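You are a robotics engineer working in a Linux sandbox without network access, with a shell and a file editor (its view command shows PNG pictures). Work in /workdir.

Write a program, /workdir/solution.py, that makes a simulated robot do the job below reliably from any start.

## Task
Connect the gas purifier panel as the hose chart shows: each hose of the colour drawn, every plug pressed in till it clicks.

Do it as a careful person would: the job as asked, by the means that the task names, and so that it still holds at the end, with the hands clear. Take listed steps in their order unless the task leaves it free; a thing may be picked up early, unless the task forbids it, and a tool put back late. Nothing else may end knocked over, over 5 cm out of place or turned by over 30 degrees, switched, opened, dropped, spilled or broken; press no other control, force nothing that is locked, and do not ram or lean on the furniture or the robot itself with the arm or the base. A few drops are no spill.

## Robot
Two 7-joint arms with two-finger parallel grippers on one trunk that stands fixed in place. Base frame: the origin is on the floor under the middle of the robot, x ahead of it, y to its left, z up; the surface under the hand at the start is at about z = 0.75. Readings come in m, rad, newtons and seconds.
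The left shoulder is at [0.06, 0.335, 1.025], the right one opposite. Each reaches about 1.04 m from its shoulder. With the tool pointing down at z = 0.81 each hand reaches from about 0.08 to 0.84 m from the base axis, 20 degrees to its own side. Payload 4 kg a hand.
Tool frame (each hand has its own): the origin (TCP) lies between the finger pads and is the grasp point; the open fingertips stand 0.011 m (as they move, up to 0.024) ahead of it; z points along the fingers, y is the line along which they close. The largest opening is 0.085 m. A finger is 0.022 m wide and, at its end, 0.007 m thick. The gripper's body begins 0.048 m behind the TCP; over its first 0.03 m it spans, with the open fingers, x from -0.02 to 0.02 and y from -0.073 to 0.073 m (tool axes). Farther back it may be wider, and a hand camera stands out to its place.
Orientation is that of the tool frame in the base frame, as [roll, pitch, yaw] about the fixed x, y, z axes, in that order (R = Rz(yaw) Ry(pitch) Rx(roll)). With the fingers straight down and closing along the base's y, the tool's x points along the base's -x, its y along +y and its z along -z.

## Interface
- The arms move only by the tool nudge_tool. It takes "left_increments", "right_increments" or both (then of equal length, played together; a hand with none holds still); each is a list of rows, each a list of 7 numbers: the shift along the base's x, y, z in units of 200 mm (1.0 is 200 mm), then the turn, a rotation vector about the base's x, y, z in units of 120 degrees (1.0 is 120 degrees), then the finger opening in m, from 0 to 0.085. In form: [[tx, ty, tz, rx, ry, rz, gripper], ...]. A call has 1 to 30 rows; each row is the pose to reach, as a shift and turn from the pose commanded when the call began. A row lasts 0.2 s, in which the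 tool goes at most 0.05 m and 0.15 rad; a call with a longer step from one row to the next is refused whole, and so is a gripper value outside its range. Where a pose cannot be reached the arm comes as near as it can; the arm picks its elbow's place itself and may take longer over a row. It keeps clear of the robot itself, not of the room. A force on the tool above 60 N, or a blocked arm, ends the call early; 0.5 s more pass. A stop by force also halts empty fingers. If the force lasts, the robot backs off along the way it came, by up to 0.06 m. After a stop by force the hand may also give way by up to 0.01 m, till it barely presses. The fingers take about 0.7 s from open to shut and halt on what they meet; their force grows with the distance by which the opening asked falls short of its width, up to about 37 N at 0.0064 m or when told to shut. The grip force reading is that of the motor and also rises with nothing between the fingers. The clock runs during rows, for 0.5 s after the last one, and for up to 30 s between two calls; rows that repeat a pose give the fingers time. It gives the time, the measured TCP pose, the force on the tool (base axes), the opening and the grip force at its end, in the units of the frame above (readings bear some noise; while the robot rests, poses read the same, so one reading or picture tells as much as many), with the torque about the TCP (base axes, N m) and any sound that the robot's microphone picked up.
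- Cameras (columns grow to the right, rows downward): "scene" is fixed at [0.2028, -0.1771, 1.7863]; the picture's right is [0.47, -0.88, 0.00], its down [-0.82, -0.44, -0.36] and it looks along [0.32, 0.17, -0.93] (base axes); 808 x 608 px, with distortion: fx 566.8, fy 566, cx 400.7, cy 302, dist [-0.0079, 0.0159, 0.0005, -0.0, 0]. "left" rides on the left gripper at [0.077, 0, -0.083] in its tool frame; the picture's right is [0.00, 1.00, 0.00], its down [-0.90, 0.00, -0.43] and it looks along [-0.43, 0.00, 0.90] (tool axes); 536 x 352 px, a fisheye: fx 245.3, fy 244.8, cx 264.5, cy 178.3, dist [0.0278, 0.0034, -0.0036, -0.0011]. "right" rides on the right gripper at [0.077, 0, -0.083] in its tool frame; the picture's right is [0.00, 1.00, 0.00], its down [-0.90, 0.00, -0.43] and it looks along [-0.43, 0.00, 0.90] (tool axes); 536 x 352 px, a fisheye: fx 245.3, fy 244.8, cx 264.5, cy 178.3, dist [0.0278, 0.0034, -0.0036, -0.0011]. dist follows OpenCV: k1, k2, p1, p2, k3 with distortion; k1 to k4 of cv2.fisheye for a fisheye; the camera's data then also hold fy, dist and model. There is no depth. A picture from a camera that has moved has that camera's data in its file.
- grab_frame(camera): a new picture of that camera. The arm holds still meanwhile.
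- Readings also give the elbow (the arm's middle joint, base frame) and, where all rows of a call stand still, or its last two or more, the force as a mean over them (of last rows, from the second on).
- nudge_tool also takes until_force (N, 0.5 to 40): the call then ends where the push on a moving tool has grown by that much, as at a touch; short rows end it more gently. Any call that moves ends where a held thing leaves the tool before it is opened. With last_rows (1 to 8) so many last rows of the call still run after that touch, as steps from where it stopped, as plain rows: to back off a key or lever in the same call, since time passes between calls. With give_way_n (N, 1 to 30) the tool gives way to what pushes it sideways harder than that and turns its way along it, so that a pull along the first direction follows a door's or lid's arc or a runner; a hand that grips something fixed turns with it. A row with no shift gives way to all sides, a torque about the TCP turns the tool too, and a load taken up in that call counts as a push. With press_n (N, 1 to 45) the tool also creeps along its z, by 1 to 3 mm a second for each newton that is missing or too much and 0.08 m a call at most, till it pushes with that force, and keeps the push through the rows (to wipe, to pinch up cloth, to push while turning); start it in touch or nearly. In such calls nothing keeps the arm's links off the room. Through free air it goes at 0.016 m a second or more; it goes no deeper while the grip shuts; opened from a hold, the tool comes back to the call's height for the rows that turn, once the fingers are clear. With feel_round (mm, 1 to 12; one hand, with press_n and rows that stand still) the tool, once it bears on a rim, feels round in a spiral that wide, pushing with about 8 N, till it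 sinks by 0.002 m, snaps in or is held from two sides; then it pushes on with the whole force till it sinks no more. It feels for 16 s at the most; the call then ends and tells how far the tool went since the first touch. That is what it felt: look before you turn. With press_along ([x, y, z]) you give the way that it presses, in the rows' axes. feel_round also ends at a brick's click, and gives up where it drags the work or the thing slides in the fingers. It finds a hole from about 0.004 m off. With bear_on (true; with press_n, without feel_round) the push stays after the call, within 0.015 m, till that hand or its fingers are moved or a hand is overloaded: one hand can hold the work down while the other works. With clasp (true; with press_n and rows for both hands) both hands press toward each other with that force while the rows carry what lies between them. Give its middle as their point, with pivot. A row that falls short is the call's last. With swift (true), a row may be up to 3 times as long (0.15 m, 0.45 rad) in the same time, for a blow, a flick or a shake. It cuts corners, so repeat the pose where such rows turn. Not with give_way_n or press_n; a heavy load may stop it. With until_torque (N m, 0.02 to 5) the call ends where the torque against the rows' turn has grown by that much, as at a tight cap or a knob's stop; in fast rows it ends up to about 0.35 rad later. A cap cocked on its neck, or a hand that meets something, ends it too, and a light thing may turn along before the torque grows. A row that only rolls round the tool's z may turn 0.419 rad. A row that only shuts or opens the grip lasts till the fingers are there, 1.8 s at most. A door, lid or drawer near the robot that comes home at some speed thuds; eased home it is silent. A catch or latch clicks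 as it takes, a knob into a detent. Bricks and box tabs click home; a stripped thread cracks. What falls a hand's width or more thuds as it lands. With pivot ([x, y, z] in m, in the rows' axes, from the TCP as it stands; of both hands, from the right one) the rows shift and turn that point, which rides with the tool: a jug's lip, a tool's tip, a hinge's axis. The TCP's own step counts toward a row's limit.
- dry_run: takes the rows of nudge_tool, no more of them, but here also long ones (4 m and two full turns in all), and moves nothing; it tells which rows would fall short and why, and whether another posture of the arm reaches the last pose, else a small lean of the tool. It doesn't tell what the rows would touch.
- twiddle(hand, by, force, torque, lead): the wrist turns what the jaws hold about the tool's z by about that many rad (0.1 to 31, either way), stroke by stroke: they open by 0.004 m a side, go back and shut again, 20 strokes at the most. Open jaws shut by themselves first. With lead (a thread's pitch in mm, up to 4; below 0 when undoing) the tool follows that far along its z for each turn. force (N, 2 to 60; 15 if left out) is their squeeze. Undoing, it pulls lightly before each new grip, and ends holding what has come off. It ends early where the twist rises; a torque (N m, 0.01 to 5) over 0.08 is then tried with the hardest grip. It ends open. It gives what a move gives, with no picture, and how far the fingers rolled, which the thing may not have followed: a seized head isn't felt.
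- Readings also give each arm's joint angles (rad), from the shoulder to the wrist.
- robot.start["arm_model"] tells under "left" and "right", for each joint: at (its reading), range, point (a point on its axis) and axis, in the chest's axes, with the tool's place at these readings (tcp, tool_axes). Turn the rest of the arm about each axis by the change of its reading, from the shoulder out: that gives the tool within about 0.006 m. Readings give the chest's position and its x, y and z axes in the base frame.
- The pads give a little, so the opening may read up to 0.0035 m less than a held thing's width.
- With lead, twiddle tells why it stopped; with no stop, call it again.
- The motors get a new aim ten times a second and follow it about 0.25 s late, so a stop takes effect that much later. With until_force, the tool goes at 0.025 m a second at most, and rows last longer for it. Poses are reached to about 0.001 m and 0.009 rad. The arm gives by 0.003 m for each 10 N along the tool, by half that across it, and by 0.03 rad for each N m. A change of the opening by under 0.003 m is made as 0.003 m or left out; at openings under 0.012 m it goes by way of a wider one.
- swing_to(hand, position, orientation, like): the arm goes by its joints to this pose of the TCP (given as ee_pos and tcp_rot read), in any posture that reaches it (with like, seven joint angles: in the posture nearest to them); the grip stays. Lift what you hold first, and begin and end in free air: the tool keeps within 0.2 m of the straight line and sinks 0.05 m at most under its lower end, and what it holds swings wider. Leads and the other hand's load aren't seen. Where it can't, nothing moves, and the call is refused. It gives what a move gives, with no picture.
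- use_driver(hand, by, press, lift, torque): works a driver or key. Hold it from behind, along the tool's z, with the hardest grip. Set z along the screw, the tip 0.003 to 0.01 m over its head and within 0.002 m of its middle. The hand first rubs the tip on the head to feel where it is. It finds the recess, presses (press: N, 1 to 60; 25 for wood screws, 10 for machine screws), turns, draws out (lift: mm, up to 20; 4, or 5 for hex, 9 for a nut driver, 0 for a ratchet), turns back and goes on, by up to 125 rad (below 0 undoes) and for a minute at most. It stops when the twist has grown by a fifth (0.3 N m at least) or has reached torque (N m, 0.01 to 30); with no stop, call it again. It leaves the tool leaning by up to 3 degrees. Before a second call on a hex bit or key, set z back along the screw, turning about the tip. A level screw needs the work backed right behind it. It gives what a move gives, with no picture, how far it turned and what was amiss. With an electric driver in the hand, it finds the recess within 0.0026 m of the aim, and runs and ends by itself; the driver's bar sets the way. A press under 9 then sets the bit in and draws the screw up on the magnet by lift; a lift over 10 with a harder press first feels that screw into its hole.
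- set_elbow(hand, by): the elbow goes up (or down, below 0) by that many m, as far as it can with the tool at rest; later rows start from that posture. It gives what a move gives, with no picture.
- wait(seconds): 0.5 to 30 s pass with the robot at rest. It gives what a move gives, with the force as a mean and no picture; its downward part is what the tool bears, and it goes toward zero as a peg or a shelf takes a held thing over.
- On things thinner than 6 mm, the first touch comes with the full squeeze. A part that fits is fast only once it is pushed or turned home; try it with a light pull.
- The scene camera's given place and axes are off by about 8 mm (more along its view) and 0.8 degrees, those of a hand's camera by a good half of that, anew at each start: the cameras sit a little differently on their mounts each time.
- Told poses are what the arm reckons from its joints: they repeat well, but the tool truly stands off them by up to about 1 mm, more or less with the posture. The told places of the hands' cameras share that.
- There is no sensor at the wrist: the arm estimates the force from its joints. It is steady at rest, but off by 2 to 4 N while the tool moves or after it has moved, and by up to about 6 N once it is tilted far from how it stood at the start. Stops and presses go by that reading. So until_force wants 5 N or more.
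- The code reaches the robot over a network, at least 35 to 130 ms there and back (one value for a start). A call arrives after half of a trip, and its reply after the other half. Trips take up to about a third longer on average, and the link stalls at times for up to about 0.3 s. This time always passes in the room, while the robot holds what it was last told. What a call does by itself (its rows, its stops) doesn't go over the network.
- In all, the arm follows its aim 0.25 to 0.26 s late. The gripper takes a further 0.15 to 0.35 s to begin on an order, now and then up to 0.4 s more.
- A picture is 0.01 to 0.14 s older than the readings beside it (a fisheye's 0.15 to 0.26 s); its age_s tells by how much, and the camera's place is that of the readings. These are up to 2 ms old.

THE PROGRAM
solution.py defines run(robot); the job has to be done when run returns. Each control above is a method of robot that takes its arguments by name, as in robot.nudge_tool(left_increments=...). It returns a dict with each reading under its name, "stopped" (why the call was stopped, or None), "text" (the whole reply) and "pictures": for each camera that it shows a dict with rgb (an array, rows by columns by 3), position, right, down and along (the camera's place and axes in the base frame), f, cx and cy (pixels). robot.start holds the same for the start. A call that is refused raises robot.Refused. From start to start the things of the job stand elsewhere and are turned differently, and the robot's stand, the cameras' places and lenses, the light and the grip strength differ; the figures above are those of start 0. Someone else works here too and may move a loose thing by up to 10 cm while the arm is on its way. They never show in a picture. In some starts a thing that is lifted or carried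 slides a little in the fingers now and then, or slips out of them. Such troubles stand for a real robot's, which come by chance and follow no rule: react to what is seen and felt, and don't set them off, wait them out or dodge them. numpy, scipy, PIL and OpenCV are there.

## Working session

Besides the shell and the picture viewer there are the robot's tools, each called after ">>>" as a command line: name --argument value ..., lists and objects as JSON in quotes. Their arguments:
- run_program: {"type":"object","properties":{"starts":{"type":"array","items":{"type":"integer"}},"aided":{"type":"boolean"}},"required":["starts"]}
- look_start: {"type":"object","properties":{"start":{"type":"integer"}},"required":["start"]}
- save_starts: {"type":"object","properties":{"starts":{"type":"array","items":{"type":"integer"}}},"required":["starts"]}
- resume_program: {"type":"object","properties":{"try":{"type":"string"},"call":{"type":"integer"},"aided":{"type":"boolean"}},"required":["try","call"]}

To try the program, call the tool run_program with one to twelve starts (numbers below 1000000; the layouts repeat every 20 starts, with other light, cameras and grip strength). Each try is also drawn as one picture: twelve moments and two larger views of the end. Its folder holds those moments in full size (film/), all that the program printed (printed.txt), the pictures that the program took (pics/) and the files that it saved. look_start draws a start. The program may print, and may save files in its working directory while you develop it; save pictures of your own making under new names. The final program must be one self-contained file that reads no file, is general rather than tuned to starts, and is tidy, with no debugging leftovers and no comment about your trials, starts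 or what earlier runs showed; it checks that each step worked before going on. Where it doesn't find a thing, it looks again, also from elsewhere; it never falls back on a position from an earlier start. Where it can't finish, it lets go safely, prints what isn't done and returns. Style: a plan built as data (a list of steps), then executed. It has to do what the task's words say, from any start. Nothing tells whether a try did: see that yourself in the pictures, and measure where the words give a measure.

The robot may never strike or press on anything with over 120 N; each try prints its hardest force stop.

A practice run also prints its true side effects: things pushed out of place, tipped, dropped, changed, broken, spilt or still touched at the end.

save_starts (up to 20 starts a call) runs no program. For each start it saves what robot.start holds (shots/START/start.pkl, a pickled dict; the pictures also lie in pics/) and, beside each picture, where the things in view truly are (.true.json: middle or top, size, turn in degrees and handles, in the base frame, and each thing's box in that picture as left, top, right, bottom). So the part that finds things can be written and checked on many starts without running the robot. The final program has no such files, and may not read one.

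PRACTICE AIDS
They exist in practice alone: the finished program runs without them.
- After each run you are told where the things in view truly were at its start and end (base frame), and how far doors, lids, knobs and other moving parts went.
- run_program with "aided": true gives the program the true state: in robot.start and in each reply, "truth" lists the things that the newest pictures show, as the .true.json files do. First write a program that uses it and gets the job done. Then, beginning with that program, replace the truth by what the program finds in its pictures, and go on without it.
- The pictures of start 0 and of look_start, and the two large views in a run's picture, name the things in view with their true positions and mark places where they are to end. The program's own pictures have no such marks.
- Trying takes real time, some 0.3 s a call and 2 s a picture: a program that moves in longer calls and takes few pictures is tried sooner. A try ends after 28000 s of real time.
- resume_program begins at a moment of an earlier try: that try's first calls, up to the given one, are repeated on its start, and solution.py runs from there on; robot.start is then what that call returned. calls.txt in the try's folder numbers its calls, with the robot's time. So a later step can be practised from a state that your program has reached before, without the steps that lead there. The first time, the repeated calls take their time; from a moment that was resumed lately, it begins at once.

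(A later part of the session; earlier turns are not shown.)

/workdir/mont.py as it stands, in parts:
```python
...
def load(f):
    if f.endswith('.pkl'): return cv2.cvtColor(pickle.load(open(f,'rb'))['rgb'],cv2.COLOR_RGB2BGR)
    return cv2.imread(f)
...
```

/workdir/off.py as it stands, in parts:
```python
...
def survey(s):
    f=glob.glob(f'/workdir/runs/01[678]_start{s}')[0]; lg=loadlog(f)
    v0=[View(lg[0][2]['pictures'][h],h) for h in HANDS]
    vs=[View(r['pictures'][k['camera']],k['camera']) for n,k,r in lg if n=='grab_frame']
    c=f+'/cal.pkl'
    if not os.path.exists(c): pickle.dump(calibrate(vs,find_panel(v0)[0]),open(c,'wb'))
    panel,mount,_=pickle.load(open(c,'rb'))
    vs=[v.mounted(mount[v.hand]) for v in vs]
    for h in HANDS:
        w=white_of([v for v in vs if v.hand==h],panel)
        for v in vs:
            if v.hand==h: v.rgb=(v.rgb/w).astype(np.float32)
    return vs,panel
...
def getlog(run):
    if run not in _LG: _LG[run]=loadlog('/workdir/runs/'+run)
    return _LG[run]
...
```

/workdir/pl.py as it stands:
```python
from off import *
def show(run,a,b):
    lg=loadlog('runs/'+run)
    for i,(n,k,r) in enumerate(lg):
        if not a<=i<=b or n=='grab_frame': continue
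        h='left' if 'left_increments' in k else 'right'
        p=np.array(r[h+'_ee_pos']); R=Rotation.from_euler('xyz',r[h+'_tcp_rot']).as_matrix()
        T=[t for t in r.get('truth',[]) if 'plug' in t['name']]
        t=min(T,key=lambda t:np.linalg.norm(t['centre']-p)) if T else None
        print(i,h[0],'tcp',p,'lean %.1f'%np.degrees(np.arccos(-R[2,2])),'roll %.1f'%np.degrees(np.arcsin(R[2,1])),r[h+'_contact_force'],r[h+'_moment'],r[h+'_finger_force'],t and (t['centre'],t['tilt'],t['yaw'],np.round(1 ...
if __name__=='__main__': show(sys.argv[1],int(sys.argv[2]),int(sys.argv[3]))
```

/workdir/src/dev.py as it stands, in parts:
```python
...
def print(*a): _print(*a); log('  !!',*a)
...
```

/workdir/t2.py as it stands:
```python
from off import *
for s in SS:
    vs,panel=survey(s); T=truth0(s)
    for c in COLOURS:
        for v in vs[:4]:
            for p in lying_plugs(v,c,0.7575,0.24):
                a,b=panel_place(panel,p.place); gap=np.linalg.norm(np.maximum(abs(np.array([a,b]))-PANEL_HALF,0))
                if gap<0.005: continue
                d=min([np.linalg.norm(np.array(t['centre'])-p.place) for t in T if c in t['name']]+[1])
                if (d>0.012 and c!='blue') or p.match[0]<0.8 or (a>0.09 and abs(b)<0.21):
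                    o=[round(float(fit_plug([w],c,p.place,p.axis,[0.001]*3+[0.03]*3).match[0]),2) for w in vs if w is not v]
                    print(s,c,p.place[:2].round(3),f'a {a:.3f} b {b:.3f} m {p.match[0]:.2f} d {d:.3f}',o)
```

```bash
cd /workdir && sed -i 's/01\[678\]_start/01[67]_start/' off.py && sed -i 's/if gap<0.005: continue/if gap<0.005 or (p.place[0]>0.83): continue/' t2.py && python3 t2.py; python3 - <<'EOF'
import json,glob,numpy as np
for s in range(20):
    T={}
    for f in glob.glob(f'/workdir/shots/{s}/pics/*.true.json'):
        for t in json.load(open(f))['things']: T[(t['name'],tuple(t['centre']))]=t
    print(s,[(k[0].split()[0],k[1][:2]) for k in T if 'plug' in k[0] and k[1][0]>0.70 and abs(k[1][1])<0.24])
EOF
```

```text
0 brown [0.537 0.239] a -0.069 b 0.206 m 0.71 d 0.011 [0.71, 0.0, 0.0, 0.0, 0.0, 0.38, 0.0]
0 red [ 0.764 -0.168] a 0.184 b -0.186 m 1.00 d 0.002 [0.57, 1.0, 1.0, 0.98, 1.0, 1.0, 1.0]
1 red [0.79  0.101] a 0.199 b 0.073 m 0.81 d 0.357 [0.0, 0.0, 0.0, 0.0, 0.0, 0.0, 0.0]
1 red [ 0.785 -0.013] a 0.197 b -0.041 m 0.81 d 0.254 [0.0, 0.0, 0.0, 0.0, 0.0, 0.0, 0.0]
1 blue [ 0.797 -0.1  ] a 0.212 b -0.128 m 0.74 d 1.000 [0.0, 0.0, 0.0, 0.0, 0.0, 0.0, 0.0]
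2 red [0.818 0.088] a 0.308 b 0.062 m 0.81 d 0.327 [0.0, 0.0, 0.0, 0.0, 0.0, 0.0, 0.0]
2 red [ 0.823 -0.024] a 0.311 b -0.051 m 0.79 d 0.236 [0.0, 0.0, 0.0, 0.0, 0.0, 0.0, 0.0]
4 red [ 0.671 -0.167] a 0.157 b -0.179 m 1.00 d 0.004 [0.9, 1.0, 1.0, 0.98, 1.0, 0.62, 0.74]
4 red [0.772 0.111] a 0.254 b 0.100 m 0.81 d 0.295 [0.0, 0.0, 0.0, 0.0, 0.0, 0.0, 0.0]
4 red [ 0.669 -0.166] a 0.156 b -0.178 m 1.00 d 0.003 [0.93, 1.0, 1.0, 0.98, 1.0, 0.62, 0.71]
4 red [ 0.772 -0.004] a 0.256 b -0.014 m 0.81 d 0.193 [0.0, 0.0, 0.0, 0.0, 0.0, 0.0, 0.0]
4 blue [0.787 0.2  ] a 0.268 b 0.190 m 0.62 d 1.000 [0.0, 0.0, 0.0, 0.0, 0.0, 0.0, 0.0]
4 blue [ 0.788 -0.089] a 0.274 b -0.099 m 0.81 d 1.000 [0.0, 0.0, 0.0, 0.0, 0.0, 0.0, 0.0]
5 red [ 0.685 -0.188] a 0.134 b -0.202 m 1.00 d 0.001 [0.43, 1.0, 1.0, 0.48, 1.0, 0.12, 0.95]
5 red [ 0.686 -0.189] a 0.135 b -0.202 m 1.00 d 0.002 [0.43, 1.0, 1.0, 0.48, 1.0, 0.12, 0.98]
7 red [ 0.672 -0.166] a 0.155 b -0.140 m 1.00 d 0.001 [1.0, 1.0, 1.0, 0.93, 0.95, 0.55, 0.64]
7 red [ 0.672 -0.127] a 0.156 b -0.101 m 0.98 d 0.001 [1.0, 1.0, 1.0, 1.0, 0.93, 0.31, 0.64]
7 red [0.827 0.043] a 0.315 b 0.065 m 0.62 d 0.229 [0.0, 0.0, 0.0, 0.0, 0.0, 0.0, 0.0]
7 red [ 0.675 -0.167] a 0.157 b -0.141 m 1.00 d 0.002 [1.0, 1.0, 1.0, 0.95, 0.95, 0.57, 0.67]
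7 red [ 0.674 -0.127] a 0.158 b -0.101 m 1.00 d 0.002 [1.0, 1.0, 1.0, 1.0, 0.93, 0.33, 0.64]
7 red [ 0.826 -0.068] a 0.311 b -0.047 m 0.81 d 0.164 [0.0, 0.0, 0.0, 0.0, 0.0, 0.0, 0.0]
10 red [0.791 0.101] a 0.262 b 0.052 m 0.81 d 0.326 [0.0, 0.0, 0.0, 0.0, 0.0, 0.0, 0.0]
10 red [ 0.777 -0.013] a 0.237 b -0.060 m 0.81 d 0.217 [0.0, 0.0, 0.0, 0.0, 0.0, 0.0, 0.0]
10 blue [ 0.787 -0.1  ] a 0.238 b -0.147 m 0.79 d 1.000 [0.0, 0.0, 0.0, 0.0, 0.0, 0.0, 0.0]
12 red [0.812 0.003] a 0.244 b -0.011 m 0.81 d 0.247 [0.0, 0.0, 0.0, 0.0, 0.0, 0.0, 0.0]
13 red [0.536 0.296] a -0.095 b 0.311 m 0.71 d 0.007 [1.0, 1.0, 0.0, 0.0, 0.76, 0.31, 0.0]
14 brown [ 0.514 -0.317] a -0.029 b -0.332 m 0.64 d 0.011 [0.67, 0.48, 0.0, 0.62, 0.0, 0.0, 0.36]
14 brown [ 0.514 -0.317] a -0.029 b -0.332 m 0.64 d 0.011 [0.67, 0.48, 0.0, 0.62, 0.0, 0.0, 0.36]
14 red [ 0.705 -0.172] a 0.162 b -0.187 m 1.00 d 0.002 [0.95, 1.0, 1.0, 1.0, 1.0, 0.83, 0.9]
14 red [ 0.71  -0.133] a 0.166 b -0.147 m 0.95 d 0.002 [1.0, 1.0, 1.0, 1.0, 1.0, 0.9, 0.86]
14 red [ 0.706 -0.172] a 0.162 b -0.187 m 1.00 d 0.003 [0.95, 1.0, 1.0, 1.0, 1.0, 0.86, 0.9]
14 red [ 0.71  -0.133] a 0.166 b -0.147 m 1.00 d 0.002 [1.0, 0.98, 1.0, 1.0, 1.0, 0.9, 0.86]
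14 red [ 0.828 -0.005] a 0.283 b -0.019 m 0.83 d 0.175 [0.0, 0.0, 0.0, 0.0, 0.0, 0.0, 0.0]
15 red [0.81  0.106] a 0.288 b 0.073 m 0.76 d 0.333 [0.0, 0.0, 0.0, 0.0, 0.0, 0.0, 0.0]
15 red [ 0.791 -0.004] a 0.263 b -0.036 m 0.83 d 0.228 [0.0, 0.0, 0.0, 0.0, 0.0, 0.0, 0.0]
16 red [ 0.697 -0.138] a 0.178 b -0.127 m 1.00 d 0.002 [1.0, 1.0, 1.0, 0.98, 1.0, 0.93, 0.93]
16 red [ 0.706 -0.176] a 0.184 b -0.166 m 0.95 d 0.002 [0.95, 1.0, 1.0, 1.0, 1.0, 1.0, 1.0]
16 red [ 0.697 -0.139] a 0.178 b -0.128 m 1.00 d 0.001 [1.0, 1.0, 1.0, 0.98, 1.0, 0.93, 0.93]
16 red [ 0.706 -0.177] a 0.184 b -0.167 m 1.00 d 0.001 [0.98, 0.98, 1.0, 1.0, 1.0, 1.0, 1.0]
0 [('red', (0.762, -0.167)), ('red', (0.763, -0.207))]
1 []
2 []
3 []
4 []
5 []
6 []
7 []
8 [('red', (0.764, -0.2))]
9 [('brown', (0.72, -0.179)), ('brown', (0.71, -0.218)), ('red', (0.728, -0.089)), ('red', (0.723, -0.129))]
10 []
11 []
12 []
13 []
14 [('red', (0.708, -0.133)), ('red', (0.703, -0.172))]
15 []
16 [('red', (0.705, -0.178))]
17 []
18 [('red', (0.712, -0.178)), ('red', (0.722, -0.217))]
19 [('brown', (0.773, -0.228))]
```

```bash
cd /workdir && python3 pl.py 021_start3 128 137; python3 pl.py 021_start3 170 178 | cut -c1-130;  python3 - <<'EOF'
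from off import *
lg=getlog('021_start6'); print(lg[25][2]['text'][-600:]); print(lg[25][2]['stopped'])
lg=getlog('021_start3'); print(lg[132][2]['text'][-900:])
EOF
```

```text
128 l tcp [0.6498 0.1648 0.879 ] lean 35.0 roll -0.1 [1.7, -2.0, -1.0] [0.14, 0.26, 0.04] 42.9 ([0.653, 0.156, 0.859], 5, 154.0, [3.8, -0.0, 21.8])  {}
130 r tcp [0.6423 0.0019 0.8349] lean 29.5 roll 0.1 [0.1, 1.0, 0.9] [-0.1, -0.08, -0.06] 43.1 ([0.652, 0.006, 0.813], 2, 5.0, [1.6, 0.5, 24.2])  {}
131 r tcp [0.6373 0.0012 0.8275] lean 31.5 roll -1.8 [0.0, 0.7, -0.7] [-0.1, -0.29, 0.09] 42.9 ([0.648, 0.004, 0.806], 5, 5.0, [1.8, -0.2, 24.1])  {'press_n': 26, 'feel_round': 7}
132 r tcp [0.6355 0.0007 0.8257] lean 37.4 roll -2.1 [-6.4, -3.5, 22.6] [-0.15, -0.11, -0.13] 42.9 ([0.648, 0.004, 0.806], 6, 5.0, [1.7, -0.3, 23.5])  {'press_n': 26}
133 r tcp [0.6342 0.     0.8239] lean 42.9 roll -2.0 [-6.6, -2.9, 22.8] [0.0, -0.23, -0.03] 42.8 ([0.648, 0.004, 0.806], 6, 5.0, [1.7, -0.2, 22.9])  {'press_n': 26}
134 r tcp [0.6401 0.002  0.8215] lean 33.3 roll -2.1 [-8.4, -5.8, 24.8] [0.09, -0.64, -0.12] 42.7 ([0.651, 0.005, 0.801], 5, 4.0, [1.8, 0.0, 23.3]) snap {'press_n': 26}
135 r tcp [0.6392 0.0054 0.8216] lean 33.5 roll -1.8 [-1.6, 3.3, -3.9] [0.08, -0.48, -0.06] 0.1 ([0.65, 0.004, 0.801], 2, 5.0, [3.3, -4.2, 22.7])  {}
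136 r tcp [ 0.5809 -0.0194  0.869 ] lean 31.6 roll -1.8 [-0.1, 0.2, -1.1] [0.01, -0.06, -0.06] 0.0 ([0.649, 0.004, 0.802], 2, -4.0, [-26.3, 1.6, 94.8])  {}
137 r tcp [ 0.5597 -0.0985  0.9813] lean 31.7 roll -1.9 [-0.7, 0.3, -2.6] [0.08, -0.26, -0.16] 0.2 ([0.647, -0.152, 0.801], 1, 29.0, [40.9, -73.4, 189.6])  {}
170 l tcp [0.5977 0.1651 0.8795] lean 35.0 roll 0.0 [0.0, -1.9, 0.7] [0.4, 0.15, 0.11] 43.3 ([0.543, 0.207, 0.757], 90, -114.0, [1
172 r tcp [0.5897 0.0017 0.8343] lean 29.8 roll 0.2 [-0.4, 0.4, -1.1] [-0.09, -0.17, -0.03] 42.5 ([0.649, 0.004, 0.802], 2, -4.0, 
173 r tcp [0.587  0.0006 0.8251] lean 31.7 roll 0.4 [0.2, 1.6, -1.4] [-0.08, -0.15, -0.09] 42.9 ([0.649, 0.004, 0.802], 2, -4.0, [
174 r tcp [0.586  0.0005 0.8198] lean 37.5 roll 0.1 [-4.6, -0.3, 19.6] [-0.12, -0.13, 0.02] 43.2 ([0.649, 0.004, 0.802], 2, -4.0, 
175 r tcp [0.5844 0.0058 0.8199] lean 37.6 roll 0.3 [-0.5, 5.7, -2.4] [0.12, -0.36, -0.02] 0.0 ([0.649, 0.004, 0.802], 2, -4.0, [-
176 r tcp [ 0.528  -0.0206  0.8766] lean 36.6 roll 0.5 [0.9, 0.1, -2.2] [0.01, -0.09, -0.16] 0.0 ([0.649, 0.004, 0.802], 2, -4.0, 
177 r tcp [ 0.5066 -0.1004  0.9794] lean 36.6 roll 0.5 [0.1, 0.8, -2.7] [-0.02, -0.19, -0.21] 0.0 ([0.647, -0.152, 0.801], 1, 29.0
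178 l tcp [0.5524 0.0827 0.8473] lean 29.9 roll 0.1 [-0.3, -2.5, -0.8] [0.13, 0.07, 0.07] 42.9 ([0.649, 0.004, 0.802], 2, -4.0, [-
0.609, 0.84, -1.288, 2.335, -1.871, -0.098, -0.593]
left_elbow: [0.308, 0.5149, 1.31]
right_ee_pos: [0.3497, -0.0807, 1.145]
right_tcp_rot: [-3.137, 0.49, -2.007]
right_contact_force: [1.2, -0.1, -1.5]
right_mean force: [1.16, -0.06, -1.63]
right_moment: [0.11, 0.17, -0.11]
right_width: 0.015
right_finger_force: 43.2
right_joint angles: [-0.979, 0.483, -2.066, 1.761, -2.724, -1.131, 0.017]
right_elbow: [0.1541, -0.4961, 1.3999]
left joints allow a turn about the tool's z of: [3.84, -3.491]
chest position: [0.0001, -0.0001, 1.0249]
chest axes: [[1.0, 0.0, 0.0], [0.0, 1.0, 0.0], [0.0, 0.0, 1.0]]
None
t: 255.1
left_ee_pos: [0.6493, 0.1644, 0.8795]
left_tcp_rot: [-3.14, 0.611, 1.924]
left_contact_force: [0.8, -2.4, -0.1]
left_moment: [0.25, 0.14, 0.06]
left_width: 0.0143
left_finger_force: 42.7
left_joint angles: [-0.593, 1.183, -1.319, 1.487, -2.309, -0.829, 0.571]
left_elbow: [0.3752, 0.555, 1.1889]
right_ee_pos: [0.6355, 0.0007, 0.8257]
right_tcp_rot: [-3.096, 0.651, -2.78]
right_contact_force: [-6.4, -3.5, 22.6]
right_moment: [-0.15, -0.11, -0.13]
right_width: 0.0143
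right_finger_force: 42.9
right_joint angles: [0.478, 0.796, -0.206, 1.717, -1.539, -0.321, -1.726]
right_elbow: [0.329, -0.197, 1.3199]
right joints allow a turn about the tool's z of: [1.222, -6.283]
chest position: [-0.0005, -0.0001, 1.0247]
chest axes: [[1.0, 0.0, 0.0007], [0.0, 1.0, 0.0001], [-0.0007, -0.0001, 1.0]]
```

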